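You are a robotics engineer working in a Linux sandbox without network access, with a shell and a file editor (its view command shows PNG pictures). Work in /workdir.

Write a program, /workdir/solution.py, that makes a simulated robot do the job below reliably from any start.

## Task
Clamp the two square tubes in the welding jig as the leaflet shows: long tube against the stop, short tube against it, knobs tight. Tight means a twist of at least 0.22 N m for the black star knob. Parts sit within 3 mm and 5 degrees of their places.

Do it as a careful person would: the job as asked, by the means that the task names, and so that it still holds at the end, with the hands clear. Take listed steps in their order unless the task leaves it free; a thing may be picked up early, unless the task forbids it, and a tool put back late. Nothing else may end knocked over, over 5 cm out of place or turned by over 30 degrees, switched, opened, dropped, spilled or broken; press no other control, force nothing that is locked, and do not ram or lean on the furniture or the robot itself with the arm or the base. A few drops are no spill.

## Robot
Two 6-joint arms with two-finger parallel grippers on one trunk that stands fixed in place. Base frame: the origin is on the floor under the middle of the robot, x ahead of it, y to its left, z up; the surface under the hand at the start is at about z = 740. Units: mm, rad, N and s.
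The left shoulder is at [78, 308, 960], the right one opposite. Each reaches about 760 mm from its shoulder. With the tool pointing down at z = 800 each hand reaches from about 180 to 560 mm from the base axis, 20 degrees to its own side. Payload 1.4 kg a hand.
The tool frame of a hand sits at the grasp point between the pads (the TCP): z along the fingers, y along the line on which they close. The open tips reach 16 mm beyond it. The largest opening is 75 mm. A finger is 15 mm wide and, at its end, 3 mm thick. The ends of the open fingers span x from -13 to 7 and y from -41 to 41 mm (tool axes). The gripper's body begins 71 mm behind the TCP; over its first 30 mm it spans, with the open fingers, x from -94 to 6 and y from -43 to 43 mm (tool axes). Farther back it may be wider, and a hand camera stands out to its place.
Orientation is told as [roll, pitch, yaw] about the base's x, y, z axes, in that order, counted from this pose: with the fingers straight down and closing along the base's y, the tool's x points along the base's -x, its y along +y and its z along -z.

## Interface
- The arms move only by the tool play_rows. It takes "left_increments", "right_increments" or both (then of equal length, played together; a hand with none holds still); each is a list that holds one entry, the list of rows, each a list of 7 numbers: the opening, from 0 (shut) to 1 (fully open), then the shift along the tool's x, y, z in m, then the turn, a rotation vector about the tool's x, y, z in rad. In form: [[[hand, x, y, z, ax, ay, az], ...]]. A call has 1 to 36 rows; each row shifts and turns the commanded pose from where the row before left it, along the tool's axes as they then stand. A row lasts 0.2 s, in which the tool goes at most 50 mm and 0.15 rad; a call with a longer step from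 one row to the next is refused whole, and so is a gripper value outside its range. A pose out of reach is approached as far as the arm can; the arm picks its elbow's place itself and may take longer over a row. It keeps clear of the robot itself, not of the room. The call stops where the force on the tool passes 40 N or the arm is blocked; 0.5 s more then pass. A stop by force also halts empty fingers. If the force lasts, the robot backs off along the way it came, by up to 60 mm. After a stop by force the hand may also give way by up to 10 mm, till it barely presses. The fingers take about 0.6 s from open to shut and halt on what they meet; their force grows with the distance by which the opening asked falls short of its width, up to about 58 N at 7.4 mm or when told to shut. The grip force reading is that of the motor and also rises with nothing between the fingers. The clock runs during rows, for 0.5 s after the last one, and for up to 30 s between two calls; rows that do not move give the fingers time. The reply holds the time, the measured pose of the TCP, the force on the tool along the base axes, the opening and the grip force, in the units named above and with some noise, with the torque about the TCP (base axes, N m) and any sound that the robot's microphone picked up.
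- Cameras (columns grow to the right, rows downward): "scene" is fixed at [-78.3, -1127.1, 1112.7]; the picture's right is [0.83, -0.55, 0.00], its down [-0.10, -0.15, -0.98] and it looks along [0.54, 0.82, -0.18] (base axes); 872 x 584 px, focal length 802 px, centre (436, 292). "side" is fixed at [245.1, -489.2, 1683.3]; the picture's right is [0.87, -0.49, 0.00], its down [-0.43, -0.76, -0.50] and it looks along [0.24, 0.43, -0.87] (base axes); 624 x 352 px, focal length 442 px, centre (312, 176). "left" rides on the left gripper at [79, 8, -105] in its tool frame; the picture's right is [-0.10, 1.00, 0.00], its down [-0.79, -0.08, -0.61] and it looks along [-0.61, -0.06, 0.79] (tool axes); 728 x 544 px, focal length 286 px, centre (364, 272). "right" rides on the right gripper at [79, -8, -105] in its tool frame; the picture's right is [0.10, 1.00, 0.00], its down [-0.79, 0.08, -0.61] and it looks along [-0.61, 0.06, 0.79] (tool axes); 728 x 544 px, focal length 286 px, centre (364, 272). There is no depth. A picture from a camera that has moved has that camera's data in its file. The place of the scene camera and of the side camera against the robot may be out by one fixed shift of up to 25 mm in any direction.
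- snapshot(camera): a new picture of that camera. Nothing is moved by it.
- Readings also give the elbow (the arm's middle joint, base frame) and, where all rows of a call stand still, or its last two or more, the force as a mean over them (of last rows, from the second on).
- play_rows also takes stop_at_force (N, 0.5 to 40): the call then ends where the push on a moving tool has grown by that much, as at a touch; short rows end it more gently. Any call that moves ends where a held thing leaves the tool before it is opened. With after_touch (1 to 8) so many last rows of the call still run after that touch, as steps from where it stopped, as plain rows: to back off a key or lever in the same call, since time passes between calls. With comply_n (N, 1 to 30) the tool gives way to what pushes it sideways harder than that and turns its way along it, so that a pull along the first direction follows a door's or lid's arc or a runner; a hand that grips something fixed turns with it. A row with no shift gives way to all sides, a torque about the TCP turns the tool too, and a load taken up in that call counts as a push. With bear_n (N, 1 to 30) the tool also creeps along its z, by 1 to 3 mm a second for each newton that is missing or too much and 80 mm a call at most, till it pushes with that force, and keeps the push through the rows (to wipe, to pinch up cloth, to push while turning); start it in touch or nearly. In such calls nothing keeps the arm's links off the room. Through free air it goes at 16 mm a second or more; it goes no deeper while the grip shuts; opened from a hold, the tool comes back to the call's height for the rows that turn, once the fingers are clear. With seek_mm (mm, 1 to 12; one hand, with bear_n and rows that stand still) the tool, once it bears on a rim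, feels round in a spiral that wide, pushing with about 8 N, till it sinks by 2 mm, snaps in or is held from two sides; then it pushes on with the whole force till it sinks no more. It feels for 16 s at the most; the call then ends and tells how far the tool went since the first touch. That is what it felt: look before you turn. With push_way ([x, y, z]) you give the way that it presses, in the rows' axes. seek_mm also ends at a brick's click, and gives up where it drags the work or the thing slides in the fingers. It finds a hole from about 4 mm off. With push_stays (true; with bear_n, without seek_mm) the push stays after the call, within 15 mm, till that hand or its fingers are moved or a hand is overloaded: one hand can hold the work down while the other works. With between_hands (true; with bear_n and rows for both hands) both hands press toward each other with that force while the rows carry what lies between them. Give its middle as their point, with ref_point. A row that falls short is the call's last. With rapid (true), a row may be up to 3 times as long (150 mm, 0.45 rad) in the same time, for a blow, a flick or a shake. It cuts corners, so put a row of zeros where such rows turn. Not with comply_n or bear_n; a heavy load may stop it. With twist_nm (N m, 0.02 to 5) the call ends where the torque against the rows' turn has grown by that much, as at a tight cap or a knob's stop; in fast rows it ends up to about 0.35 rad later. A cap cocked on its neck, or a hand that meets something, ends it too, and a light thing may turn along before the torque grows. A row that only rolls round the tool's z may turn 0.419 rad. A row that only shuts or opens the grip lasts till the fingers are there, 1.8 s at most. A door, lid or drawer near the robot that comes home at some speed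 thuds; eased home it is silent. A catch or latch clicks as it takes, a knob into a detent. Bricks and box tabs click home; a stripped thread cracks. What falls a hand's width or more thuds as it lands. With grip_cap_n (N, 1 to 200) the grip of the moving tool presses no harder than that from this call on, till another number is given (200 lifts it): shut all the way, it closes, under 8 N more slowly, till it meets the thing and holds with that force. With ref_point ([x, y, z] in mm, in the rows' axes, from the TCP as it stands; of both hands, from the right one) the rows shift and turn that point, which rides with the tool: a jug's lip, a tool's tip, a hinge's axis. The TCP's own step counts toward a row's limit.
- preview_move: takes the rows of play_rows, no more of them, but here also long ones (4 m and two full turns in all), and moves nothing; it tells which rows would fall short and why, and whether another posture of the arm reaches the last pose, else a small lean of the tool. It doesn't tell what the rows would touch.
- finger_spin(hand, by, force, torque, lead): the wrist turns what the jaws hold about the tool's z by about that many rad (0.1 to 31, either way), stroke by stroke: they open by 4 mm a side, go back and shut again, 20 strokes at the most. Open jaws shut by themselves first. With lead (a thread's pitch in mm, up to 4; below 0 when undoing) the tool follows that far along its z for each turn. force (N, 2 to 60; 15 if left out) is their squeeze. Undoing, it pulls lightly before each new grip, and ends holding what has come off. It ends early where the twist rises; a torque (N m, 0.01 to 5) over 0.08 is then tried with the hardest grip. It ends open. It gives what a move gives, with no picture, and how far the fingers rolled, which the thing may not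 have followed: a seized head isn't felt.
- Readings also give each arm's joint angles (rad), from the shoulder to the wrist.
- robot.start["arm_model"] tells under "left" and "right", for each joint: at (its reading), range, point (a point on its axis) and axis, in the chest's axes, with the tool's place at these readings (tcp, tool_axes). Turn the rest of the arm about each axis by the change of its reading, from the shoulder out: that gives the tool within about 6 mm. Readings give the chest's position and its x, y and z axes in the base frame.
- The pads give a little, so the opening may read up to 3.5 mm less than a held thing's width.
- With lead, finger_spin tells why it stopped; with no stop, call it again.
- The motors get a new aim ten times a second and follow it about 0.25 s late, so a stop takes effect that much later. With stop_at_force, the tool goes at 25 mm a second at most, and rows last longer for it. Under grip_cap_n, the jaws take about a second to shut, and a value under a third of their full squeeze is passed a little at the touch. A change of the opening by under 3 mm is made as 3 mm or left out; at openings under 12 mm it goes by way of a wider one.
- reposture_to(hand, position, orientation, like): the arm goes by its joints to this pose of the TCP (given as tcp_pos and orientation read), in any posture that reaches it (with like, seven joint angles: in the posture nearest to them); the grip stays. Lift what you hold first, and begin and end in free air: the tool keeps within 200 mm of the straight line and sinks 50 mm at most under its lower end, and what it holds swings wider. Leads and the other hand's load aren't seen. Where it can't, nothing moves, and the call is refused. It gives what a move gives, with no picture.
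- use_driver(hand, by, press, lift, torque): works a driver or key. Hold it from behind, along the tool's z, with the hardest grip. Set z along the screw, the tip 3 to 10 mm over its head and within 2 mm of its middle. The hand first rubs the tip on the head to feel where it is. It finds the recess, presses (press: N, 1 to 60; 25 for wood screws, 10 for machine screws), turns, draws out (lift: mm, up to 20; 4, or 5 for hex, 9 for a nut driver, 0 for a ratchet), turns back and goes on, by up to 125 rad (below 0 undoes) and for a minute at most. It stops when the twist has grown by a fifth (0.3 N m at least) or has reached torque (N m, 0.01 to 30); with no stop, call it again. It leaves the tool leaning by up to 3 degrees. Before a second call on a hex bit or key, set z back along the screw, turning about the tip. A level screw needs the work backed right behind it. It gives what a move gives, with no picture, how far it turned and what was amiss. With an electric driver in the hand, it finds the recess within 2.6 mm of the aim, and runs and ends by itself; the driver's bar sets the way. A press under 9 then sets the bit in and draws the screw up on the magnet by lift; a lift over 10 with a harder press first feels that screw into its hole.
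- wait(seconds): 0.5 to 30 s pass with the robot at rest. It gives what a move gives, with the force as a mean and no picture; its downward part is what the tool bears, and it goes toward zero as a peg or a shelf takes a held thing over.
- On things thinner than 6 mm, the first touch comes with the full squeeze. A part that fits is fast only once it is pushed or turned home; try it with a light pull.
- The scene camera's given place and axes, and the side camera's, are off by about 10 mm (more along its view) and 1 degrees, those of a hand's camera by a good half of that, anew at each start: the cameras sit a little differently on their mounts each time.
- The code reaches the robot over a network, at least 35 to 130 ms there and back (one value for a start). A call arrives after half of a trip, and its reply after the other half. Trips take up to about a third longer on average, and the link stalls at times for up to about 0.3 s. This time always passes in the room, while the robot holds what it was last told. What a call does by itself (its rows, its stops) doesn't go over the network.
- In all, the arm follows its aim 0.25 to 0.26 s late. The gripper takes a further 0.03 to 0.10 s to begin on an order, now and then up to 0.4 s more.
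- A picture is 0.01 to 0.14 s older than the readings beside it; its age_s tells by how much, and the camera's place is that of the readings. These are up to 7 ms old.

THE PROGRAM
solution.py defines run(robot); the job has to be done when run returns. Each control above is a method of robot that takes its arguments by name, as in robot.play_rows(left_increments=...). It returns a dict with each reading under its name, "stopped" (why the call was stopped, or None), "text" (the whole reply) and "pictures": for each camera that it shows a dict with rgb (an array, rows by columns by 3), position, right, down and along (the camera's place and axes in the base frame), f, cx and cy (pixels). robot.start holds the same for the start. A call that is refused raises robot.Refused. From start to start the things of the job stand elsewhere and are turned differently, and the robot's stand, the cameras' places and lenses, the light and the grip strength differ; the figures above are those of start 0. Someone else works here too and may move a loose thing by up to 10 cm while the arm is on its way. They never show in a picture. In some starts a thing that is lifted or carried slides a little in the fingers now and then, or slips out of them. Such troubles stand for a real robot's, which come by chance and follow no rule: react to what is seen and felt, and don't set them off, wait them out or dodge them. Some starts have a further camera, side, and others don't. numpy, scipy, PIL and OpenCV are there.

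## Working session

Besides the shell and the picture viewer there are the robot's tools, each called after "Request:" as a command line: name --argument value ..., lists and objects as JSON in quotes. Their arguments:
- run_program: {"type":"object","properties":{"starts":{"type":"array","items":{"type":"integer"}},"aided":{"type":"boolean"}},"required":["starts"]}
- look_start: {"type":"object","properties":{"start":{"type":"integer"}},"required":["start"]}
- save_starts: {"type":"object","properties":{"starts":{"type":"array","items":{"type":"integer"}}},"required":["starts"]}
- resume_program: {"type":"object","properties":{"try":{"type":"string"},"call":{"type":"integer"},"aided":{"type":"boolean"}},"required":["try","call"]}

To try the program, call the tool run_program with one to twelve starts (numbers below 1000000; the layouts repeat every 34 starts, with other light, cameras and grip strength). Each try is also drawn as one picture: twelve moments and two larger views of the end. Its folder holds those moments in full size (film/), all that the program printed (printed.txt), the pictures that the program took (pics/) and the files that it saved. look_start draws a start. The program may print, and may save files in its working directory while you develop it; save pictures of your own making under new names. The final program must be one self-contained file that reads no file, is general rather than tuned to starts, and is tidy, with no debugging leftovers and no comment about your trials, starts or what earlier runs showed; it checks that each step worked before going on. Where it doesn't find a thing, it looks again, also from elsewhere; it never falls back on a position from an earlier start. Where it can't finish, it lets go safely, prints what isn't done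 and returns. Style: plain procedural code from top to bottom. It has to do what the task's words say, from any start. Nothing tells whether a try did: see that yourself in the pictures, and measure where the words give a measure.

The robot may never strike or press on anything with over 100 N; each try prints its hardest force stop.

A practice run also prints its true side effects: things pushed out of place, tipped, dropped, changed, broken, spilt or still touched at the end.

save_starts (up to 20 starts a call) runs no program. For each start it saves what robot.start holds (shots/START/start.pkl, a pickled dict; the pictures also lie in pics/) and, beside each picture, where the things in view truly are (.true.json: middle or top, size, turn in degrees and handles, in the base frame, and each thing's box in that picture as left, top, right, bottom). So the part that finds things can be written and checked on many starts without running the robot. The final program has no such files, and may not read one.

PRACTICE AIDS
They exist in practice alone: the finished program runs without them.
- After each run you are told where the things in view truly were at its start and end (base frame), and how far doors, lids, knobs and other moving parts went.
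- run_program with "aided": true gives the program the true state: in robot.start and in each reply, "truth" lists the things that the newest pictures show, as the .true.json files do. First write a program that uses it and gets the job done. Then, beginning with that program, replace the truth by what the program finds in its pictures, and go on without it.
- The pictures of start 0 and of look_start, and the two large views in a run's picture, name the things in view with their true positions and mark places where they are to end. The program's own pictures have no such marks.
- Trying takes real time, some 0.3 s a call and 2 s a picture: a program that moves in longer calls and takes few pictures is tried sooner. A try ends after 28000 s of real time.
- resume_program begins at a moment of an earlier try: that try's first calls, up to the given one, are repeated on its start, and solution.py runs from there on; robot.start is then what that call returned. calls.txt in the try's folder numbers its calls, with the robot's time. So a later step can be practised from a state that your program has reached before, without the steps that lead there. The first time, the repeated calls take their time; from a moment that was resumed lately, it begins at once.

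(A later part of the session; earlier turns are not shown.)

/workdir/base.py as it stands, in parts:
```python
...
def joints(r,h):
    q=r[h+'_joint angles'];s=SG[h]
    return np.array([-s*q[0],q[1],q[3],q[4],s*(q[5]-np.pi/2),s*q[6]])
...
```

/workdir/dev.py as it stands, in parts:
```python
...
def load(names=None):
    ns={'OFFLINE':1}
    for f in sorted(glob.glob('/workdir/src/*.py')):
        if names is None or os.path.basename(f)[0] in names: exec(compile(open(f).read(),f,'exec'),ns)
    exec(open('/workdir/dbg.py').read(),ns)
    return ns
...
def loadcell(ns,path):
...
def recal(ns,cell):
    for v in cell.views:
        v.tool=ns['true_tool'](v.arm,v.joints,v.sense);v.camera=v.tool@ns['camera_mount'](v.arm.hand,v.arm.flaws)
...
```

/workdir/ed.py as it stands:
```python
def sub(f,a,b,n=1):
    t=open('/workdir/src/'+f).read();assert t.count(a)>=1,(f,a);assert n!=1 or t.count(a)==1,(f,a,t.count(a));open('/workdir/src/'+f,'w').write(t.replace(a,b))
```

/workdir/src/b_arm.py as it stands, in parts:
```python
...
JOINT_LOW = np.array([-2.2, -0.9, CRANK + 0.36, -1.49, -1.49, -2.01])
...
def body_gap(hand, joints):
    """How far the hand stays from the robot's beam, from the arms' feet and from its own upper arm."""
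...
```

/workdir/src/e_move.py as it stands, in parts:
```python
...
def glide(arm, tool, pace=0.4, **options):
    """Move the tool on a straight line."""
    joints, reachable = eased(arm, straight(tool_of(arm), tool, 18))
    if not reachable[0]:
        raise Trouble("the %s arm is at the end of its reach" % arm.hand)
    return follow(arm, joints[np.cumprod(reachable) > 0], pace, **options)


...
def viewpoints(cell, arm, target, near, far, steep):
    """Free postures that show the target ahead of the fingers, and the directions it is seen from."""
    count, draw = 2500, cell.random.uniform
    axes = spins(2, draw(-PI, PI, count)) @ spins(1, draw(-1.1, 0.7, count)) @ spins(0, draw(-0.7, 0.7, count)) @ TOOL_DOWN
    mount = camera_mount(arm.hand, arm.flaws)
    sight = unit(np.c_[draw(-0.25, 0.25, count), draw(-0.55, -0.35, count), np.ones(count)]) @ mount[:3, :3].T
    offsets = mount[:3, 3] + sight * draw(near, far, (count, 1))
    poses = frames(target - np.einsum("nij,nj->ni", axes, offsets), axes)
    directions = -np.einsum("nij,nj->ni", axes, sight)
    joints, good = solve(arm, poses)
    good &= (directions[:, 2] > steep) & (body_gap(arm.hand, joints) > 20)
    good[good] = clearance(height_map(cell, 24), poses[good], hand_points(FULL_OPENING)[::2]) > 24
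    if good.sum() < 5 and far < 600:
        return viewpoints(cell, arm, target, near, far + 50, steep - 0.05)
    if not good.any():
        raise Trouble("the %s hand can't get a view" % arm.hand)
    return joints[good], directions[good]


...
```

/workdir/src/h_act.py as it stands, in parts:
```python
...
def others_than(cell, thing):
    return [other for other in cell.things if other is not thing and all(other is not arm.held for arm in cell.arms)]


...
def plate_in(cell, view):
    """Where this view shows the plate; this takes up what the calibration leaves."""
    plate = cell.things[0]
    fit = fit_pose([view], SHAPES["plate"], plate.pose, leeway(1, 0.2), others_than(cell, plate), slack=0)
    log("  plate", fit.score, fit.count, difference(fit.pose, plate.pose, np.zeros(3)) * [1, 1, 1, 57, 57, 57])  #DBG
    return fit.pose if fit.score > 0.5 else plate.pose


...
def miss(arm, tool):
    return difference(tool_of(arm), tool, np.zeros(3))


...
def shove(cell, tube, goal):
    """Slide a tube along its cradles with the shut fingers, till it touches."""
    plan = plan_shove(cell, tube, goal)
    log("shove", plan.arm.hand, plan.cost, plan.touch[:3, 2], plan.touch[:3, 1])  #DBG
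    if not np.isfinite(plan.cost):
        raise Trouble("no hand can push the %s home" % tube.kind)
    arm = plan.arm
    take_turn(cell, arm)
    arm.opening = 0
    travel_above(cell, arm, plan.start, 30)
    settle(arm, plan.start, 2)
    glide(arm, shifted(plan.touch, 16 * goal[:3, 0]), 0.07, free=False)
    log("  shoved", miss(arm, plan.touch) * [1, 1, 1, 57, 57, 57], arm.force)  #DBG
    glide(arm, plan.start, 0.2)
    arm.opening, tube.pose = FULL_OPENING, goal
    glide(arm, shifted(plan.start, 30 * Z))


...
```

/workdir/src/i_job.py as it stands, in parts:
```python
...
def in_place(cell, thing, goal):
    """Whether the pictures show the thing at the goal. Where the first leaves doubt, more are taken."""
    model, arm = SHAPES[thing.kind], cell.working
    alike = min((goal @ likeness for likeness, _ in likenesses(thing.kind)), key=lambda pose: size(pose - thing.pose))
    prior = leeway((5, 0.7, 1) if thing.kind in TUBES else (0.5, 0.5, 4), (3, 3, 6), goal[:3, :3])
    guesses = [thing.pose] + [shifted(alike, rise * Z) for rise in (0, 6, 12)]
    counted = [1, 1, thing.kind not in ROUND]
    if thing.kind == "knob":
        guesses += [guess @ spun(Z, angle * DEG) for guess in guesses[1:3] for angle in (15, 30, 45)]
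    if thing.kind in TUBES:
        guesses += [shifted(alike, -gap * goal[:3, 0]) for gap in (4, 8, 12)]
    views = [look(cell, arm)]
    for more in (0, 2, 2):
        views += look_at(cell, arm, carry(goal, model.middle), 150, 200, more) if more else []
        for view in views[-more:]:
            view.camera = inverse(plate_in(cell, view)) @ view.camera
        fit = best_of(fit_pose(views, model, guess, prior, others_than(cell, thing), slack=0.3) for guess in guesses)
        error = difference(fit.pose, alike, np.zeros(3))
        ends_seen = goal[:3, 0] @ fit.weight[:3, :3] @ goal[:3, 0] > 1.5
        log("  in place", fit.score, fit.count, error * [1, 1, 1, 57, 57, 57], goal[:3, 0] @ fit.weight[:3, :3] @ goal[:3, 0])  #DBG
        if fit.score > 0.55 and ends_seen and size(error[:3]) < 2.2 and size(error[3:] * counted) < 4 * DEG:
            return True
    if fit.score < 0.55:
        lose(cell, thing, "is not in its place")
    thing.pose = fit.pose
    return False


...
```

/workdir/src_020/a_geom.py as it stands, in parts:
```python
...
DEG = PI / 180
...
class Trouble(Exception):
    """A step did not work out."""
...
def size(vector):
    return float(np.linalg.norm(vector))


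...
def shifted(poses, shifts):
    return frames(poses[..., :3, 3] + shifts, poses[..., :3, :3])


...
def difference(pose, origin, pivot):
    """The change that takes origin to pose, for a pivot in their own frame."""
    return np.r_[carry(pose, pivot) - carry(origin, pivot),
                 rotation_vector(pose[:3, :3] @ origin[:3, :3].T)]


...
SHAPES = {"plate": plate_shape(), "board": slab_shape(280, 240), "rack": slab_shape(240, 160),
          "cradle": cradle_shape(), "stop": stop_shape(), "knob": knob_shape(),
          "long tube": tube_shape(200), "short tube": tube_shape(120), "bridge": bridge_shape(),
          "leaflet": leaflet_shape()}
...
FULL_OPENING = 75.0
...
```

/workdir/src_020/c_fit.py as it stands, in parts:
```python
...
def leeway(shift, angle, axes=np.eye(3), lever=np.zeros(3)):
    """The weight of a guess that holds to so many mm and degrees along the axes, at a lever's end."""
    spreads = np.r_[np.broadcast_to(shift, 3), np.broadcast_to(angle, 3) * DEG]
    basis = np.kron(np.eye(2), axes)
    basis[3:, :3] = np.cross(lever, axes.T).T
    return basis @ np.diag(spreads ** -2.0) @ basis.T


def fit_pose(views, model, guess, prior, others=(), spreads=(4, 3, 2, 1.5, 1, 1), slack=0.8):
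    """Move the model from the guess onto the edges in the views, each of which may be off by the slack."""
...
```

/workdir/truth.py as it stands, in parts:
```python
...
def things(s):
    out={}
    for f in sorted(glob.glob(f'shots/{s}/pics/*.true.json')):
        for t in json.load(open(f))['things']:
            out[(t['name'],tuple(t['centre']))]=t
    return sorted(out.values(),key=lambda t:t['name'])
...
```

View /workdir/o.png

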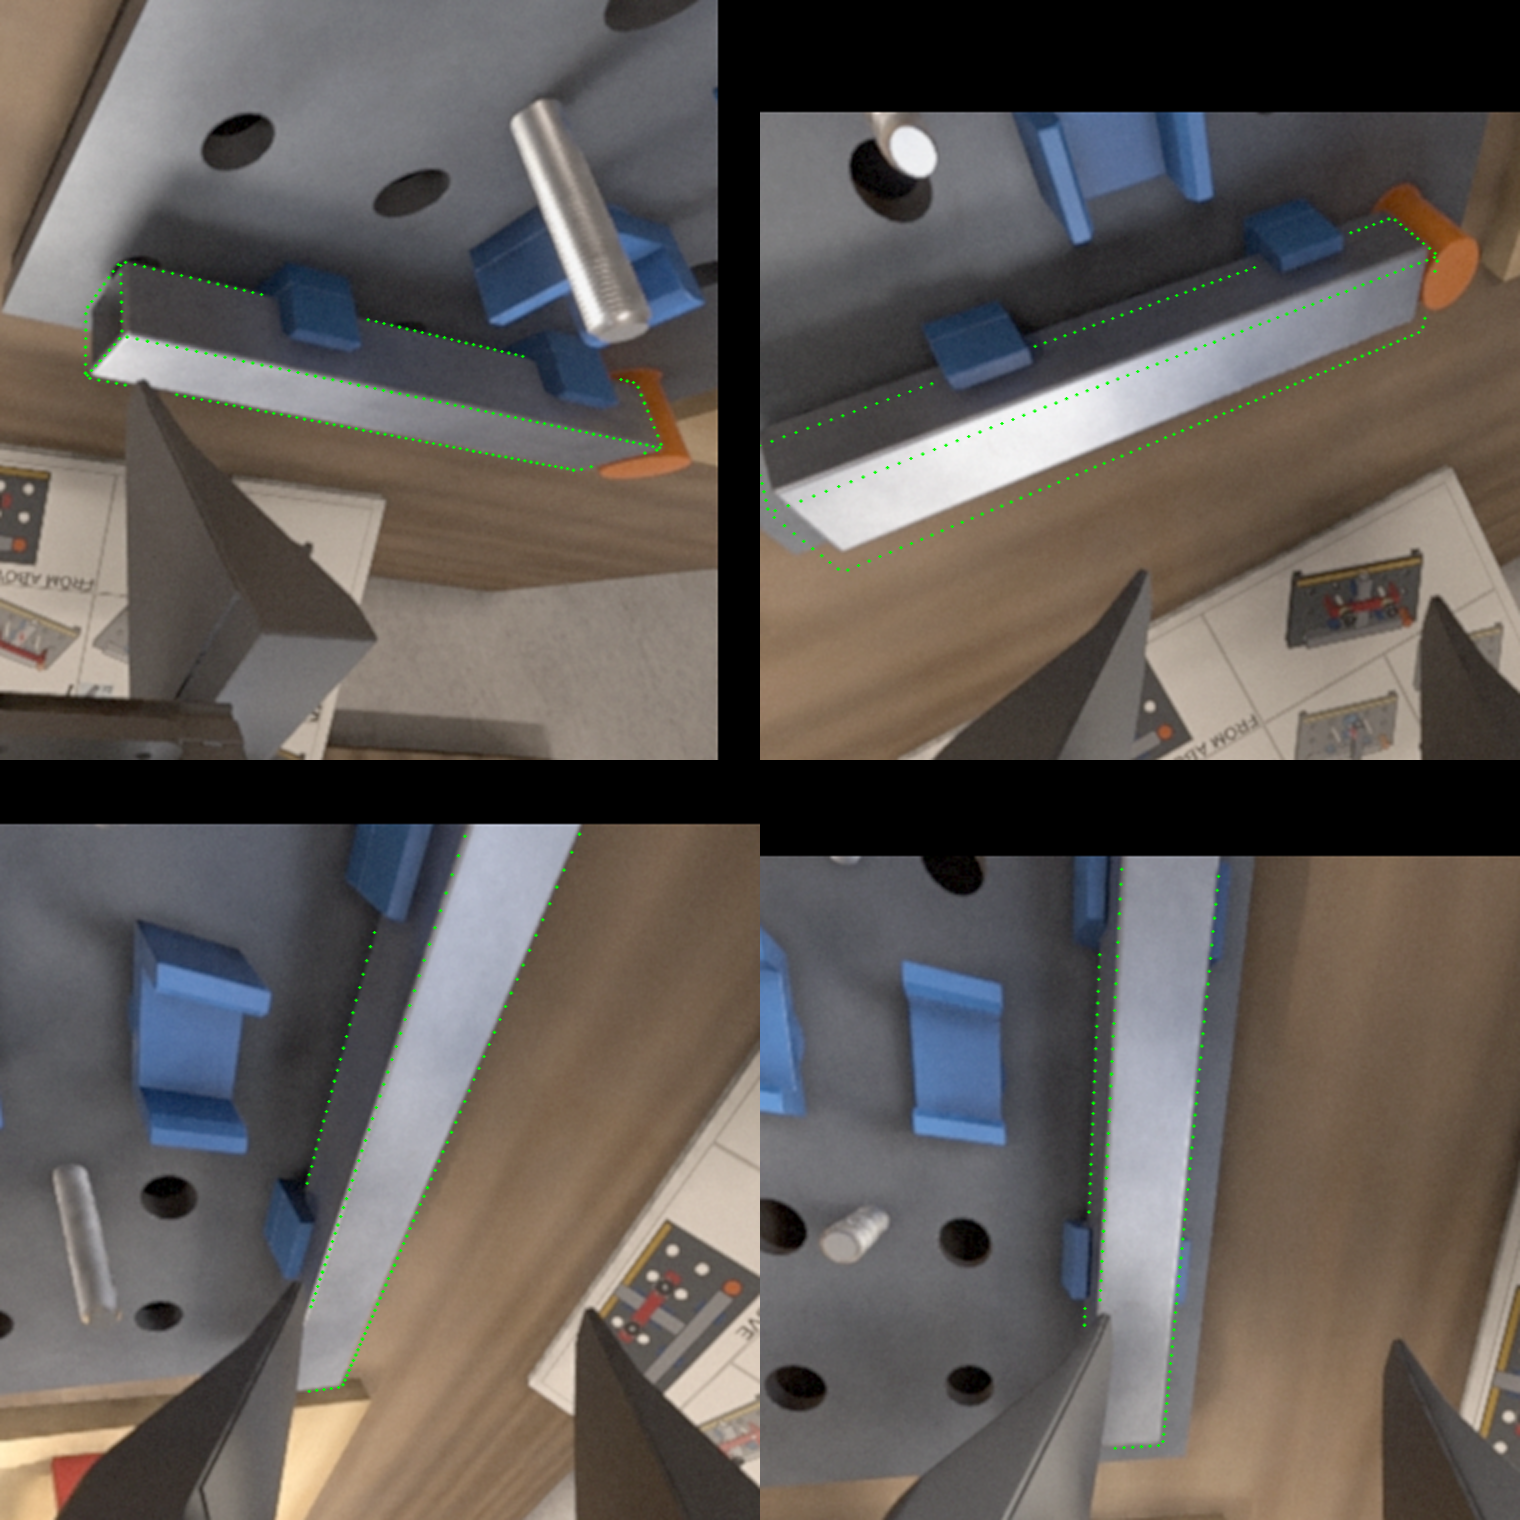

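```bash
cd /workdir && grep -A9 "shoved" runs/024_start0/log.txt | sed 's/  */ /g' | head -9; cat > t26.py <<'EOF'
from dev import *
ns=load();globals().update(ns)
c=loadcell(ns,'runs/024_start0/cell.pkl');recal(ns,c)
oth=[t for t in c.things[1:] if t.kind!='short tube']
for k in range(4,9):
    v=c.views[k];print(k,v.joints,v.sense)
    for sh,an,sp in((1,.2,(4,3,2,1.5,1,1)),(3,.8,(6,4,3,2,1.5,1,1))):
        f=fit_pose([v],SHAPES['plate'],np.eye(4),leeway(sh,an),oth,sp,0);print('   ',round(f.score,2),f.count,difference(f.pose,np.eye(4),np.zeros(3))*[1,1,1,57,57,57])
EOF
python3 t26.py; for s in 0 1 3 4 5 24 28; do grep -h "^  plate" runs/020_start$s/log.txt | awk '{print $2}' | sort -n | head -4 | tr '\n' ' '; echo; done
```

```text
 shoved [-0.11 2.99 0.19 -1.32 0.37 -1.1 ] [-3.2 -3.1 1.3]
 plate 0.88 85 [-0.61 0.57 -0.96 0.06 0.02 0.05]
 in place 0.83 212 [ 0.48 2.07 -0.85 0.06 -0.64 -0.08] 4.93
 plate 0.37 49 [-1.53 1.2 -1.1 0.07 0.02 -0.04]
 plate 0.89 130 [ 0.13 0.59 -1.13 0.11 -0.03 0.03]
 in place 0.58 564 [-1.65 -3.14 -0.22 0.17 0.05 0. ] 6.37
 plate 0.89 183 [ 1.73 1.09 -0.48 0.07 -0.07 0.04]
 plate 0.85 70 [ 1.71 0.51 -0.26 0.04 -0.04 0.03]
 in place 0.64 856 [-0.39 1.48 0.1 -0.13 -0.55 -0.54] 11.09
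4 [ 0.26  0.97  1.05  0.69 -0.05 -0.1 ] [ 1. -1. -1.  1. -1. -1.]
    0.88 85 [-0.61  0.57 -0.96  0.06  0.02  0.05]
    0.9 84 [-0.73  0.71 -1.05  0.14  0.1   0.19]
5 [ 0.32  1.18  0.54  0.9   0.31 -0.68] [ 1.  1. -1.  1.  1. -1.]
    0.37 49 [-1.53  1.2  -1.1   0.07  0.02 -0.04]
    0.84 53 [-0.59  0.86 -5.24 -0.29  0.4   0.12]
6 [ 0.44  1.    0.97  0.81 -0.31 -1.7 ] [ 1. -1.  1. -1. -1. -1.]
    0.89 130 [ 0.13  0.59 -1.13  0.11 -0.03  0.03]
    0.9 130 [ 0.1   0.42 -1.35  0.2   0.07  0.03]
7 [ 0.23  1.07  0.86  0.87  0.22 -1.77] [-1.  1. -1.  1.  1. -1.]
    0.89 183 [ 1.73  1.09 -0.48  0.07 -0.07  0.04]
    0.89 183 [ 1.74  1.12 -0.4   0.13 -0.11  0.02]
8 [ 0.53  1.09  0.71  0.94 -0.55 -1.36] [ 1.  1. -1.  1. -1.  1.]
    0.85 70 [ 1.71  0.51 -0.26  0.04 -0.04  0.03]
    0.87 70 [ 1.88  0.52 -0.15  0.09 -0.06 -0.06]
0.86 0.87 0.87 0.87 
0.89 0.9 0.9 0.9 
0.85 0.87 0.88 0.88 
0.71 0.72 0.75 0.78 
0.87 0.88 0.89 0.9 
0.85 0.87 0.87 0.87 
0.72 0.84 0.88 0.88 
```

```bash
cd /workdir && python3 - <<'EOF'
from ed import sub
sub('e_move.py','''(body_gap(arm.hand, joints) > 20)''','''(joints[:, 2] > JOINT_LOW[2] + 0.08) & (body_gap(arm.hand, joints) > 20)''')
sub('h_act.py','''    fit = fit_pose([view], SHAPES["plate"], plate.pose, leeway(1, 0.2), others_than(cell, plate), slack=0)
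''','''    for prior in (leeway(1, 0.2), leeway(3, 0.8)):
        fit = fit_pose([view], SHAPES["plate"], plate.pose, prior, others_than(cell, plate), slack=0)
        if fit.score > 0.6:
            break
''')
sub('h_act.py','''    glide(arm, plan.start, 0.2)
    arm.opening, tube.pose = FULL_OPENING, goal
    glide(arm, shifted(plan.start, 30 * Z))
''','''    gap = -miss(arm, plan.touch)[:3] @ goal[:3, 0]
    glide(arm, plan.start, 0.2)
    arm.opening, tube.pose = FULL_OPENING, shifted(goal, -max(gap, 0) * goal[:3, 0])
    glide(arm, shifted(plan.start, 30 * Z))
    if gap > 4:
        raise Trouble("the %s doesn't slide home" % tube.kind)
''')
sub('i_job.py','''        if fit.score > 0.55 and ends_seen and size(error[:3]) < 2.2 and size(error[3:] * counted) < 4 * DEG:''',
'''        if fit.score > 0.55 and ends_seen and size(error[:3]) < 2.6 and size(error[3:] * counted) < 4 * DEG:''')
EOF
python3 build.py
```

```text
1909 lines
```

Request:
run_program --starts '[6,7,8,9,10,11,12,13,14,15,16,17]'

```text
start 6: the program ran to its end; ended at 1305 s after 624 calls; force stops 0; side effects: none; picture: runs/025_start6/film.png
truly, at the start (base frame, mm): fixture plate middle [540.0, 80.0, 781.0], turned -90.0 degrees; blue tube cradle middle [440.0, 380.0, 762.0], turned -90.0 degrees; blue tube cradle middle [471.0, 460.0, 751.0], turned -60.0 degrees; blue tube cradle middle [520.0, 380.0, 762.0], turned -90.0 degrees; blue tube cradle middle [520.0, 300.0, 762.0], turned -90.0 degrees; orange end stop middle [688.0, 393.0, 751.0], turned 88.0 degrees; long square tube middle [681.0, -229.0, 765.0], turned -26.0 degrees; short square tube middle [547.0, -225.0, 770.0], turned -94.0 degrees; red clamp bridge middle [494.0, -223.0, 778.0],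 turned -88.0 degrees; black star knob middle [428.0, -119.0, 772.0], turned 23.0 degrees; black star knob middle [392.0, -314.0, 772.0], turned 22.0 degrees; locator rack middle [520.0, 340.0, 749.0], turned -90.0 degrees; tube board middle [502.0, -222.0, 749.0], turned -94.0 degrees
truly, at the end (base frame, mm): fixture plate middle [540.0, 80.0, 781.0], turned -90.0 degrees; blue tube cradle middle [541.0, 80.0, 770.0], turned -180.0 degrees; blue tube cradle middle [490.0, 80.0, 770.0], turned -179.0 degrees; blue tube cradle middle [591.0, 130.0, 770.0], turned -90.0 degrees; blue tube cradle middle [591.0, 30.0, 770.0], turned -90.0 degrees; orange end stop middle [591.0, 180.0, 775.0], turned 43.0 degrees; long square tube middle [591.0, 69.0, 786.0], turned 90.0 degrees; short square tube middle [518.0, 80.0, 786.0], turned -179.0 degrees; red clamp bridge middle [516.0, 80.0, 786.0], turned -90.0 degrees; black star knob middle [515.0, 125.0, 821.0], turned 28.0 degrees; black star knob middle [515.0, 35.0, 821.0], turned -59.0 degrees; locator rack middle [520.0, 340.0, 749.0], turned -90.0 degrees; tube board middle [502.0, -222.0, 749.0], turned -94.0 degrees

start 7: the program ran to its end; ended at 889 s after 534 calls; force stops 0; side effects: none; picture: runs/025_start7/film.png
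truly, at the start (base frame, mm): fixture plate middle [490.0, -20.0, 781.0], turned -90.0 degrees; blue tube cradle middle [293.0, 314.0, 760.0], turned -25.0 degrees; blue tube cradle middle [533.0, 366.0, 760.0], turned 27.0 degrees; blue tube cradle middle [470.0, 280.0, 762.0], turned -90.0 degrees; blue tube cradle middle [470.0, 200.0, 762.0], turned -90.0 degrees; orange end stop middle [550.0, 240.0, 767.0], turned -90.0 degrees; long square tube middle [581.0, -307.0, 770.0], turned 92.0 degrees; short square tube middle [509.0, -320.0, 770.0], turned -91.0 degrees; red clamp bridge middle [444.0, -319.0, 778.0], turned -91.0 degrees; black star knob middle [282.0, -298.0, 757.0], turned -90.0 degrees; black star knob middle [268.0, -363.0, 754.0], turned 89.0 degrees; locator rack middle [470.0, 240.0, 749.0], turned -90.0 degrees; tube board middle [464.0, -319.0, 749.0], turned -91.0 degrees
truly, at the end (base frame, mm): fixture plate middle [490.0, -20.0, 781.0], turned -90.0 degrees; blue tube cradle middle [440.0, -20.0, 770.0], turned -179.0 degrees; blue tube cradle middle [540.0, 30.0, 770.0], turned -90.0 degrees; blue tube cradle middle [490.0, -20.0, 770.0], turned -180.0 degrees; blue tube cradle middle [540.0, -70.0, 770.0], turned -90.0 degrees; orange end stop middle [540.0, 80.0, 775.0], turned -107.0 degrees; long square tube middle [541.0, -31.0, 786.0], turned -90.0 degrees; short square tube middle [467.0, -20.0, 786.0], turned -179.0 degrees; red clamp bridge middle [465.0, -20.0, 787.0], turned -90.0 degrees; black star knob middle [282.0, -298.0, 757.0], turned -90.0 degrees; black star knob middle [268.0, -363.0, 754.0], turned 89.0 degrees; tube board middle [464.0, -319.0, 749.0], turned -91.0 degrees; locator rack middle [470.0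, 240.0, 749.0], turned -90.0 degrees
Stopped: the knob is not to be found. Not done: knob, knob.

start 8: the program ran to its end; ended at 1324 s after 628 calls; force stops 0; side effects: none; picture: runs/025_start8/film.png
truly, at the start (base frame, mm): fixture plate middle [390.0, 30.0, 781.0], turned -90.0 degrees; blue tube cradle middle [477.0, 431.0, 760.0], turned -11.0 degrees; blue tube cradle middle [208.0, 343.0, 760.0], turned 47.0 degrees; blue tube cradle middle [370.0, 330.0, 762.0], turned -90.0 degrees; blue tube cradle middle [370.0, 250.0, 762.0], turned -90.0 degrees; orange end stop middle [604.0, 296.0, 765.0], turned 174.0 degrees; long square tube middle [477.0, -259.0, 770.0], turned -65.0 degrees; short square tube middle [399.0, -252.0, 770.0], turned -84.0 degrees; red clamp bridge middle [334.0, -259.0, 778.0], turned -84.0 degrees; black star knob middle [233.0, -210.0, 772.0], turned -25.0 degrees; black star knob middle [299.0, -379.0, 772.0], turned -93.0 degrees; tube board middle [354.0, -257.0, 749.0], turned -84.0 degrees; locator rack middle [370.0, 290.0, 749.0], turned -90.0 degrees
truly, at the end (base frame, mm): fixture plate middle [390.0, 30.0, 781.0], turned -90.0 degrees; blue tube cradle middle [440.0, 80.0, 770.0], turned -90.0 degrees; blue tube cradle middle [340.0, 30.0, 770.0], turned 0.0 degrees; blue tube cradle middle [390.0, 30.0, 770.0], turned -180.0 degrees; blue tube cradle middle [440.0, -20.0, 770.0], turned -90.0 degrees; orange end stop middle [440.0, 130.0, 775.0], turned 118.0 degrees; long square tube middle [441.0, 19.0, 786.0], turned 90.0 degrees; short square tube middle [368.0, 30.0, 786.0], turned -180.0 degrees; red clamp bridge middle [366.0, 30.0, 786.0], turned -90.0 degrees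; black star knob middle [365.0, -15.0, 821.0], turned 55.0 degrees; black star knob middle [365.0, 75.0, 821.0], turned 73.0 degrees; locator rack middle [370.0, 290.0, 749.0], turned -90.0 degrees; tube board middle [354.0, -257.0, 749.0], turned -84.0 degrees

start 9: the program ran to its end; ended at 1116 s after 544 calls; force stops 0; side effects: none; picture: runs/025_start9/film.png
truly, at the start (base frame, mm): fixture plate middle [440.0, 30.0, 781.0], turned -90.0 degrees; blue tube cradle middle [325.0, 465.0, 760.0], turned 73.0 degrees; blue tube cradle middle [305.0, -77.0, 760.0], turned 125.0 degrees; blue tube cradle middle [420.0, 330.0, 762.0], turned -90.0 degrees; blue tube cradle middle [420.0, 250.0, 762.0], turned -90.0 degrees; orange end stop middle [500.0, 290.0, 767.0], turned -90.0 degrees; long square tube middle [589.0, -274.0, 766.0], turned -153.0 degrees; short square tube middle [460.0, -258.0, 770.0], turned -93.0 degrees; red clamp bridge middle [395.0, -255.0, 778.0], turned -93.0 degrees; black star knob middle [280.0, -218.0, 772.0], turned -125.0 degrees; black star knob middle [411.0, -364.0, 772.0], turned 146.0 degrees; tube board middle [415.0, -256.0, 749.0], turned -93.0 degrees; locator rack middle [420.0, 290.0, 749.0], turned -90.0 degrees
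truly, at the end (base frame, mm): fixture plate middle [440.0, 30.0, 781.0], turned -90.0 degrees; blue tube cradle middle [490.0, 80.0, 770.0], turned -90.0 degrees; blue tube cradle middle [490.0, -20.0, 770.0], turned 90.0 degrees; blue tube cradle middle [390.0, 30.0, 770.0], turned -179.0 degrees; blue tube cradle middle [440.0, 30.0, 770.0], turned 0.0 degrees; orange end stop middle [490.0, 131.0, 775.0], turned -100.0 degrees; long square tube middle [491.0, 19.0, 786.0], turned -90.0 degrees; short square tube middle [418.0, 30.0, 786.0], turned -179.0 degrees; red clamp bridge middle [416.0, 30.0, 786.0], turned -90.0 degrees; black star knob middle [415.0, -15.0, 821.0], turned -123.0 degrees; black star knob middle [415.0, 75.0, 821.0], turned 149.0 degrees; locator rack middle [420.0, 290.0, 749.0], turned -90.0 degrees; tube board middle [415.0, -256.0, 749.0], turned -93.0 degrees

start 10: the program did not end by itself; ended at 627 s after 360 calls; force stops 0; side effects: none; picture: runs/025_start10/film.png
truly, at the start (base frame, mm): fixture plate middle [440.0, 80.0, 781.0], turned -90.0 degrees; blue tube cradle middle [279.0, 472.0, 760.0], turned 75.0 degrees; blue tube cradle middle [237.0, 392.0, 760.0], turned 107.0 degrees; blue tube cradle middle [420.0, 380.0, 762.0], turned -90.0 degrees; blue tube cradle middle [420.0, 300.0, 762.0], turned -90.0 degrees; orange end stop middle [590.0, 379.0, 751.0], turned -95.0 degrees; long square tube middle [568.0, -194.0, 766.0], turned 125.0 degrees; short square tube middle [450.0, -205.0, 770.0], turned -91.0 degrees; red clamp bridge middle [385.0, -203.0, 778.0], turned -91.0 degrees; black star knob middle [245.0, -149.0, 754.0], turned -129.0 degrees; black star knob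 middle [374.0, -313.0, 772.0], turned -162.0 degrees; tube board middle [405.0, -204.0, 749.0], turned -91.0 degrees; locator rack middle [420.0, 340.0, 749.0], turned -90.0 degrees
truly, at the end (base frame, mm): fixture plate middle [440.0, 80.0, 781.0], turned -90.0 degrees; blue tube cradle middle [390.0, 80.0, 770.0], turned 0.0 degrees; blue tube cradle middle [440.0, 80.0, 770.0], turned 0.0 degrees; blue tube cradle middle [490.0, 130.0, 770.0], turned 90.0 degrees; blue tube cradle middle [490.0, 30.0, 770.0], turned 90.0 degrees; orange end stop middle [590.0, 379.0, 751.0], turned -95.0 degrees; long square tube middle [568.0, -194.0, 766.0], turned 125.0 degrees; short square tube middle [450.0, -205.0, 770.0], turned -91.0 degrees; red clamp bridge middle [385.0, -203.0, 778.0], turned -91.0 degrees; black star knob middle [245.0, -149.0, 754.0], turned -129.0 degrees; black star knob middle [374.0, -313.0, 772.0], turned -162.0 degrees; locator rack middle [420.0, 340.0, 749.0], turned -90.0 degrees; tube board middle [405.0, -204.0, 749.0], turned -91.0 degrees; leaflet middle [793.0, 47.0, 873.0], turned -85.0 degrees
Trying again: the cradle slipped out of the fingers

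start 11: the program ran to its end; ended at 1351 s after 686 calls; force stops 0; side effects: none; picture: runs/025_start11/film.png
truly, at the start (base frame, mm): fixture plate middle [540.0, 130.0, 781.0], turned -90.0 degrees; blue tube cradle middle [425.0, 543.0, 760.0], turned -104.0 degrees; blue tube cradle middle [344.0, 466.0, 760.0], turned -86.0 degrees; blue tube cradle middle [520.0, 430.0, 762.0], turned -90.0 degrees; blue tube cradle middle [520.0, 350.0, 762.0], turned -90.0 degrees; orange end stop middle [600.0, 390.0, 767.0], turned -90.0 degrees; long square tube middle [616.0, -176.0, 770.0], turned -91.0 degrees; short square tube middle [551.0, -174.0, 770.0], turned -91.0 degrees; red clamp bridge middle [492.0, -125.0, 778.0], turned -75.0 degrees; black star knob middle [385.0, -96.0, 772.0], turned -50.0 degrees; black star knob middle [384.0, -201.0, 772.0], turned -119.0 degrees; tube board middle [506.0, -173.0, 749.0], turned -91.0 degrees; locator rack middle [520.0, 390.0, 749.0], turned -90.0 degrees
truly, at the end (base frame, mm): fixture plate middle [540.0, 130.0, 781.0], turned -90.0 degrees; blue tube cradle middle [590.0, 181.0, 770.0], turned -90.0 degrees; blue tube cradle middle [540.0, 130.0, 770.0], turned -180.0 degrees; blue tube cradle middle [590.0, 80.0, 770.0], turned -90.0 degrees; blue tube cradle middle [490.0, 130.0, 770.0], turned -179.0 degrees; orange end stop middle [590.0, 231.0, 775.0], turned -119.0 degrees; long square tube middle [591.0, 119.0, 786.0], turned -90.0 degrees; short square tube middle [518.0, 130.0, 786.0], turned -180.0 degrees; red clamp bridge middle [516.0, 129.0, 786.0], turned -90.0 degrees; black star knob middle [515.0, 175.0, 821.0], turned -32.0 degrees; black star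 knob middle [515.0, 85.0, 821.0], turned -109.0 degrees; locator rack middle [519.0, 390.0, 749.0], turned -90.0 degrees
Trying again: the cradle has shifted in the fingers
Trying again: the cradle is not in its place

start 12: the program ran to its end; ended at 1216 s after 702 calls; force stops 0; side effects: none; picture: runs/025_start12/film.png
truly, at the start (base frame, mm): fixture plate middle [540.0, 80.0, 781.0], turned -90.0 degrees; blue tube cradle middle [349.0, 421.0, 760.0], turned 106.0 degrees; blue tube cradle middle [606.0, 458.0, 760.0], turned 18.0 degrees; blue tube cradle middle [520.0, 380.0, 762.0], turned -90.0 degrees; blue tube cradle middle [520.0, 300.0, 762.0], turned -90.0 degrees; orange end stop middle [600.0, 340.0, 767.0], turned -90.0 degrees; long square tube middle [627.0, -204.0, 770.0], turned -92.0 degrees; short square tube middle [562.0, -201.0, 770.0], turned -92.0 degrees; red clamp bridge middle [497.0, -199.0, 778.0], turned -92.0 degrees; black star knob middle [398.0, -119.0, 772.0], turned -109.0 degrees; black star knob middle [334.0, -241.0, 754.0], turned 90.0 degrees; locator rack middle [520.0, 340.0, 749.0], turned -90.0 degrees; tube board middle [517.0, -200.0, 749.0], turned -92.0 degrees
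truly, at the end (base frame, mm): fixture plate middle [540.0, 80.0, 781.0], turned -90.0 degrees; blue tube cradle middle [540.0, 80.0, 770.0], turned 0.0 degrees; blue tube cradle middle [590.0, 30.0, 770.0], turned -90.0 degrees; blue tube cradle middle [590.0, 130.0, 770.0], turned -90.0 degrees; blue tube cradle middle [526.0, 299.0, 772.0], turned -90.0 degrees; orange end stop middle [600.0, 340.0, 767.0], turned -90.0 degrees; long square tube middle [627.0, -204.0, 770.0], turned -92.0 degrees; short square tube middle [562.0, -201.0, 770.0], turned -92.0 degrees; red clamp bridge middle [497.0, -199.0, 778.0], turned -92.0 degrees; black star knob middle [398.0, -119.0, 772.0], turned -109.0 degrees; black star knob middle [334.0, -241.0, 754.0], turned 90.0 degrees; locator rack middle [520.0, 340.0, 749.0], turned -90.0 degrees
Trying again: the cradle slipped out of the fingers
Stopped: the cradle is not to be found. Not done: cradle, stop, long tube, short tube, bridge, knob, knob.

start 13: the program ran to its end; ended at 1373 s after 672 calls; force stops 0; side effects: none; picture: runs/025_start13/film.png
truly, at the start (base frame, mm): fixture plate middle [440.0, 30.0, 781.0], turned -90.0 degrees; blue tube cradle middle [490.0, 408.0, 760.0], turned -2.0 degrees; blue tube cradle middle [330.0, 423.0, 760.0], turned 169.0 degrees; blue tube cradle middle [420.0, 330.0, 762.0], turned -90.0 degrees; blue tube cradle middle [420.0, 250.0, 762.0], turned -90.0 degrees; orange end stop middle [500.0, 290.0, 767.0], turned -90.0 degrees; long square tube middle [577.0, -228.0, 765.0], turned 130.0 degrees; short square tube middle [448.0, -261.0, 770.0], turned -88.0 degrees; red clamp bridge middle [377.0, -272.0, 778.0], turned 108.0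 degrees; black star knob middle [266.0, -210.0, 772.0], turned 123.0 degrees; black star knob middle [337.0, -399.0, 756.0], turned 138.0 degrees; locator rack middle [420.0, 290.0, 749.0], turned -90.0 degrees; tube board middle [403.0, -263.0, 749.0], turned -88.0 degrees
truly, at the end (base frame, mm): fixture plate middle [440.0, 30.0, 781.0], turned -90.0 degrees; blue tube cradle middle [490.0, 81.0, 770.0], turned -90.0 degrees; blue tube cradle middle [440.0, 30.0, 770.0], turned -180.0 degrees; blue tube cradle middle [390.0, 30.0, 770.0], turned -179.0 degrees; blue tube cradle middle [490.0, -20.0, 770.0], turned -90.0 degrees; orange end stop middle [490.0, 131.0, 775.0], turned -105.0 degrees; long square tube middle [491.0, 19.0, 786.0], turned -90.0 degrees; short square tube middle [418.0, 30.0, 786.0], turned -179.0 degrees; red clamp bridge middle [415.0, 31.0, 786.0], turned -90.0 degrees; black star knob middle [415.0, 75.0, 821.0], turned -19.0 degrees; black star knob middle [415.0, -15.0, 821.0], turned 160.0 degrees; tube board middle [403.0, -263.0, 749.0], turned -88.0 degrees; locator rack middle [420.0, 290.0, 749.0], turned -90.0 degrees
Trying again: the long tube is no longer where it was
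Trying again: the long tube slipped out of the fingers

start 14: the program ran to its end; ended at 1384 s after 777 calls; force stops 0; side effects: none; picture: runs/025_start14/film.png
truly, at the start (base frame, mm): fixture plate middle [540.0, 80.0, 781.0], turned -90.0 degrees; blue tube cradle middle [586.0, 463.0, 760.0], turned 62.0 degrees; blue tube cradle middle [357.0, 447.0, 760.0], turned 10.0 degrees; blue tube cradle middle [520.0, 380.0, 762.0], turned -90.0 degrees; blue tube cradle middle [520.0, 300.0, 762.0], turned -90.0 degrees; orange end stop middle [600.0, 340.0, 767.0], turned -90.0 degrees; long square tube middle [586.0, -205.0, 770.0], turned -89.0 degrees; short square tube middle [526.0, -236.0, 770.0], turned -104.0 degrees; red clamp bridge middle [463.0, -250.0, 778.0], turned 82.0 degrees; black star knob middle [415.0, -116.0, 772.0], turned 35.0 degrees; black star knob middle [307.0, -285.0, 757.0], turned -93.0 degrees; locator rack middle [520.0, 340.0, 749.0], turned -90.0 degrees; tube board middle [476.0, -206.0, 749.0], turned -89.0 degrees
truly, at the end (base frame, mm): fixture plate middle [540.0, 80.0, 781.0], turned -90.0 degrees; blue tube cradle middle [590.0, 30.0, 770.0], turned 90.0 degrees; blue tube cradle middle [590.0, 130.0, 770.0], turned -90.0 degrees; blue tube cradle middle [540.0, 80.0, 770.0], turned -180.0 degrees; blue tube cradle middle [490.0, 80.0, 770.0], turned -179.0 degrees; orange end stop middle [590.0, 180.0, 775.0], turned -117.0 degrees; long square tube middle [591.0, 69.0, 786.0], turned -90.0 degrees; short square tube middle [518.0, 80.0, 786.0], turned -180.0 degrees; red clamp bridge middle [516.0, 81.0, 786.0], turned 90.0 degrees; black star knob middle [515.0, 125.0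, 821.0], turned 28.0 degrees; black star knob middle [307.0, -285.0, 757.0], turned -93.0 degrees; locator rack middle [520.0, 340.0, 749.0], turned -90.0 degrees; tube board middle [476.0, -206.0, 749.0], turned -89.0 degrees
Stopped: the knob is not to be found. Not done: knob.

start 15: the program ran to its end; ended at 1217 s after 552 calls; force stops 0; side effects: none; picture: runs/025_start15/film.png
truly, at the start (base frame, mm): fixture plate middle [540.0, 180.0, 781.0], turned -90.0 degrees; blue tube cradle middle [366.0, 539.0, 760.0], turned 76.0 degrees; blue tube cradle middle [465.0, 601.0, 760.0], turned 35.0 degrees; blue tube cradle middle [520.0, 480.0, 762.0], turned -90.0 degrees; blue tube cradle middle [520.0, 400.0, 762.0], turned -90.0 degrees; orange end stop middle [600.0, 440.0, 767.0], turned -90.0 degrees; long square tube middle [620.0, -115.0, 770.0], turned -90.0 degrees; short square tube middle [555.0, -115.0, 770.0], turned -90.0 degrees; red clamp bridge middle [483.0, -152.0, 778.0], turned -70.0 degrees; black star knob middle [374.0, -86.0, 772.0], turned -7.0 degrees; black star knob middle [377.0, -148.0, 772.0], turned 114.0 degrees; locator rack middle [520.0, 440.0, 749.0], turned -90.0 degrees; tube board middle [510.0, -115.0, 749.0], turned -90.0 degrees
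truly, at the end (base frame, mm): fixture plate middle [540.0, 180.0, 781.0], turned -90.0 degrees; blue tube cradle middle [590.0, 231.0, 770.0], turned 90.0 degrees; blue tube cradle middle [540.0, 180.0, 770.0], turned 0.0 degrees; blue tube cradle middle [490.0, 180.0, 770.0], turned 179.0 degrees; blue tube cradle middle [590.0, 130.0, 770.0], turned -90.0 degrees; orange end stop middle [590.0, 281.0, 775.0], turned -101.0 degrees; long square tube middle [591.0, 169.0, 786.0], turned 90.0 degrees; short square tube middle [518.0, 180.0, 786.0], turned 179.0 degrees; red clamp bridge middle [516.0, 180.0, 786.0], turned -90.0 degrees; black star knob middle [515.0, 225.0, 821.0], turned 30.0 degrees; black star knob middle [515.0, 135.0, 821.0], turned 146.0 degrees; locator rack middle [519.0, 440.0, 749.0], turned -90.0 degrees

start 16: the program ran to its end; ended at 931 s after 521 calls; force stops 0; side effects: none; picture: runs/025_start16/film.png
truly, at the start (base frame, mm): fixture plate middle [440.0, 130.0, 781.0], turned -90.0 degrees; blue tube cradle middle [625.0, 442.0, 760.0], turned -114.0 degrees; blue tube cradle middle [253.0, 477.0, 760.0], turned -139.0 degrees; blue tube cradle middle [420.0, 430.0, 762.0], turned -90.0 degrees; blue tube cradle middle [420.0, 350.0, 762.0], turned -90.0 degrees; orange end stop middle [500.0, 390.0, 767.0], turned -90.0 degrees; long square tube middle [524.0, -177.0, 770.0], turned -92.0 degrees; short square tube middle [459.0, -175.0, 770.0], turned -92.0 degrees; red clamp bridge middle [410.0, -182.0, 778.0], turned 93.0 degrees; black star knob middle [233.0, -131.0, 754.0], turned -43.0 degrees; black star knob middle [297.0, -308.0, 755.0], turned 168.0 degrees; tube board middle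 [414.0, -174.0, 749.0], turned -92.0 degrees; locator rack middle [420.0, 390.0, 749.0], turned -90.0 degrees
truly, at the end (base frame, mm): fixture plate middle [440.0, 130.0, 781.0], turned -90.0 degrees; blue tube cradle middle [390.0, 130.0, 770.0], turned -179.0 degrees; blue tube cradle middle [440.0, 130.0, 770.0], turned 180.0 degrees; blue tube cradle middle [490.0, 180.0, 770.0], turned 90.0 degrees; blue tube cradle middle [490.0, 80.0, 770.0], turned 90.0 degrees; orange end stop middle [490.0, 231.0, 775.0], turned -122.0 degrees; long square tube middle [491.0, 119.0, 786.0], turned -90.0 degrees; short square tube middle [418.0, 130.0, 786.0], turned -179.0 degrees; red clamp bridge middle [423.0, -229.0, 769.0], turned -8.0 degrees; black star knob middle [233.0, -131.0, 754.0], turned -43.0 degrees; black star knob middle [297.0, -308.0, 755.0], turned 168.0 degrees; tube board middle [414.0, -174.0, 749.0], turned -92.0 degrees; locator rack middle [420.0, 390.0, 749.0], turned -90.0 degrees; leaflet middle [782.0, 101.0, 873.0], turned -97.0 degrees
Trying again: the bridge slipped out of the fingers
Trying again: the bridge is no longer where it was
Trying again: the bridge is no longer where it was
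Trying again: the bridge is no longer where it was
Trying again: the bridge is no longer where it was
Trying again: the right arm is at the end of its reach
Stopped: the bridge does not get into its place. Not done: bridge, knob, knob.

start 17: the program ran to its end; ended at 1327 s after 646 calls; force stops 0; side effects: none; picture: runs/025_start17/film.png
truly, at the start (base frame, mm): fixture plate middle [390.0, 130.0, 781.0], turned -90.0 degrees; blue tube cradle middle [188.0, 514.0, 760.0], turned 142.0 degrees; blue tube cradle middle [279.0, 497.0, 757.0], turned 167.0 degrees; blue tube cradle middle [370.0, 430.0, 762.0], turned -90.0 degrees; blue tube cradle middle [370.0, 350.0, 762.0], turned -90.0 degrees; orange end stop middle [441.0, 528.0, 765.0], turned -31.0 degrees; long square tube middle [544.0, -171.0, 764.0], turned 131.0 degrees; short square tube middle [405.0, -153.0, 770.0], turned -94.0 degrees; red clamp bridge middle [340.0, -149.0, 778.0], turned -94.0 degrees; black star knob middle [285.0, -92.0, 772.0], turned -154.0 degrees; black star knob middle [364.0, -260.0, 772.0], turned -150.0 degrees; locator rack middle [370.0, 390.0, 749.0], turned -90.0 degrees; tube board middle [360.0, -150.0, 749.0], turned -94.0 degrees
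truly, at the end (base frame, mm): fixture plate middle [390.0, 130.0, 781.0], turned -90.0 degrees; blue tube cradle middle [440.0, 81.0, 770.0], turned -90.0 degrees; blue tube cradle middle [340.0, 130.0, 770.0], turned 0.0 degrees; blue tube cradle middle [440.0, 181.0, 770.0], turned 90.0 degrees; blue tube cradle middle [390.0, 130.0, 770.0], turned -180.0 degrees; orange end stop middle [440.0, 231.0, 775.0], turned -17.0 degrees; long square tube middle [441.0, 119.0, 786.0], turned -90.0 degrees; short square tube middle [367.0, 130.0, 786.0], turned -180.0 degrees; red clamp bridge middle [366.0, 131.0, 786.0], turned -90.0 degrees; black star knob middle [365.0, 175.0, 821.0], turned -108.0 degrees; black star knob middle [365.0, 85.0, 821.0], turned -92.0 degrees; locator rack middle [370.0, 390.0, 749.0], turned -90.0 degrees; tube board middle [360.0, -150.0, 749.0], turned -94.0 degrees
Trying again: the long tube slipped out of the fingers
```

```bash
cd /workdir && tail -5 runs/025_start10/log.txt | cut -c1-200; cat runs/025_start10/printed.txt | tail -5; tail -3 runs/025_start10/calls.txt; grep checkpoint runs/025_start10/log.txt; for s in 7 14; do echo "## $s"; grep -n "cand knob" runs/025_start$s/log.txt | sed 's/  */ /g' | awk '$0~/score 0.[5-9]/' | cut -c1-130 | head -20; done
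```

```text
    stage 7.8 [ 0.09 -0.3  -0.12  0.08 -0.59  0.11] [-6.7  3.6  8.7]
  seated after 2 -0.12
  plate 0.93 354 [-0.04  1.42 -0.42  0.02  0.1   0.13]
  in place 0.87 156 [ 0.22 -0.17  0.31  0.41 -1.7   1.17] 1.97
== checkpoint 360 cradle t 626.7 436.1 views 136 cpu 99.91
Trying again: the cradle slipped out of the fingers
358 624.5 s play_rows
359 626.7 s play_rows
360 626.8 s snapshot
== checkpoint 105 ready t 161.8 84.5 views 51 cpu 41.52
== checkpoint 114 stage t 207.9 84.5 views 52 cpu 43.45
== checkpoint 272 cradle t 469.5 436.1 views 123 cpu 79.98
== checkpoint 293 cradle t 512.8 436.1 views 126 cpu 86.76
== checkpoint 320 cradle t 560.7 436.1 views 130 cpu 93.23
== checkpoint 334 stage t 589.2 436.1 views 132 cpu 99.22
== checkpoint 360 cradle t 626.7 436.1 views 136 cpu 99.91
## 7
## 14
40: cand knob [-127.5 -197.5] score 0.79 645 tint 1.16 [-125.9 -196.68 5.06] 0.25
247: cand knob [ 85. -82.5] score 0.58 98 tint 0.3 [ 73.36 -69.66 -11.1 ] 74.55
```

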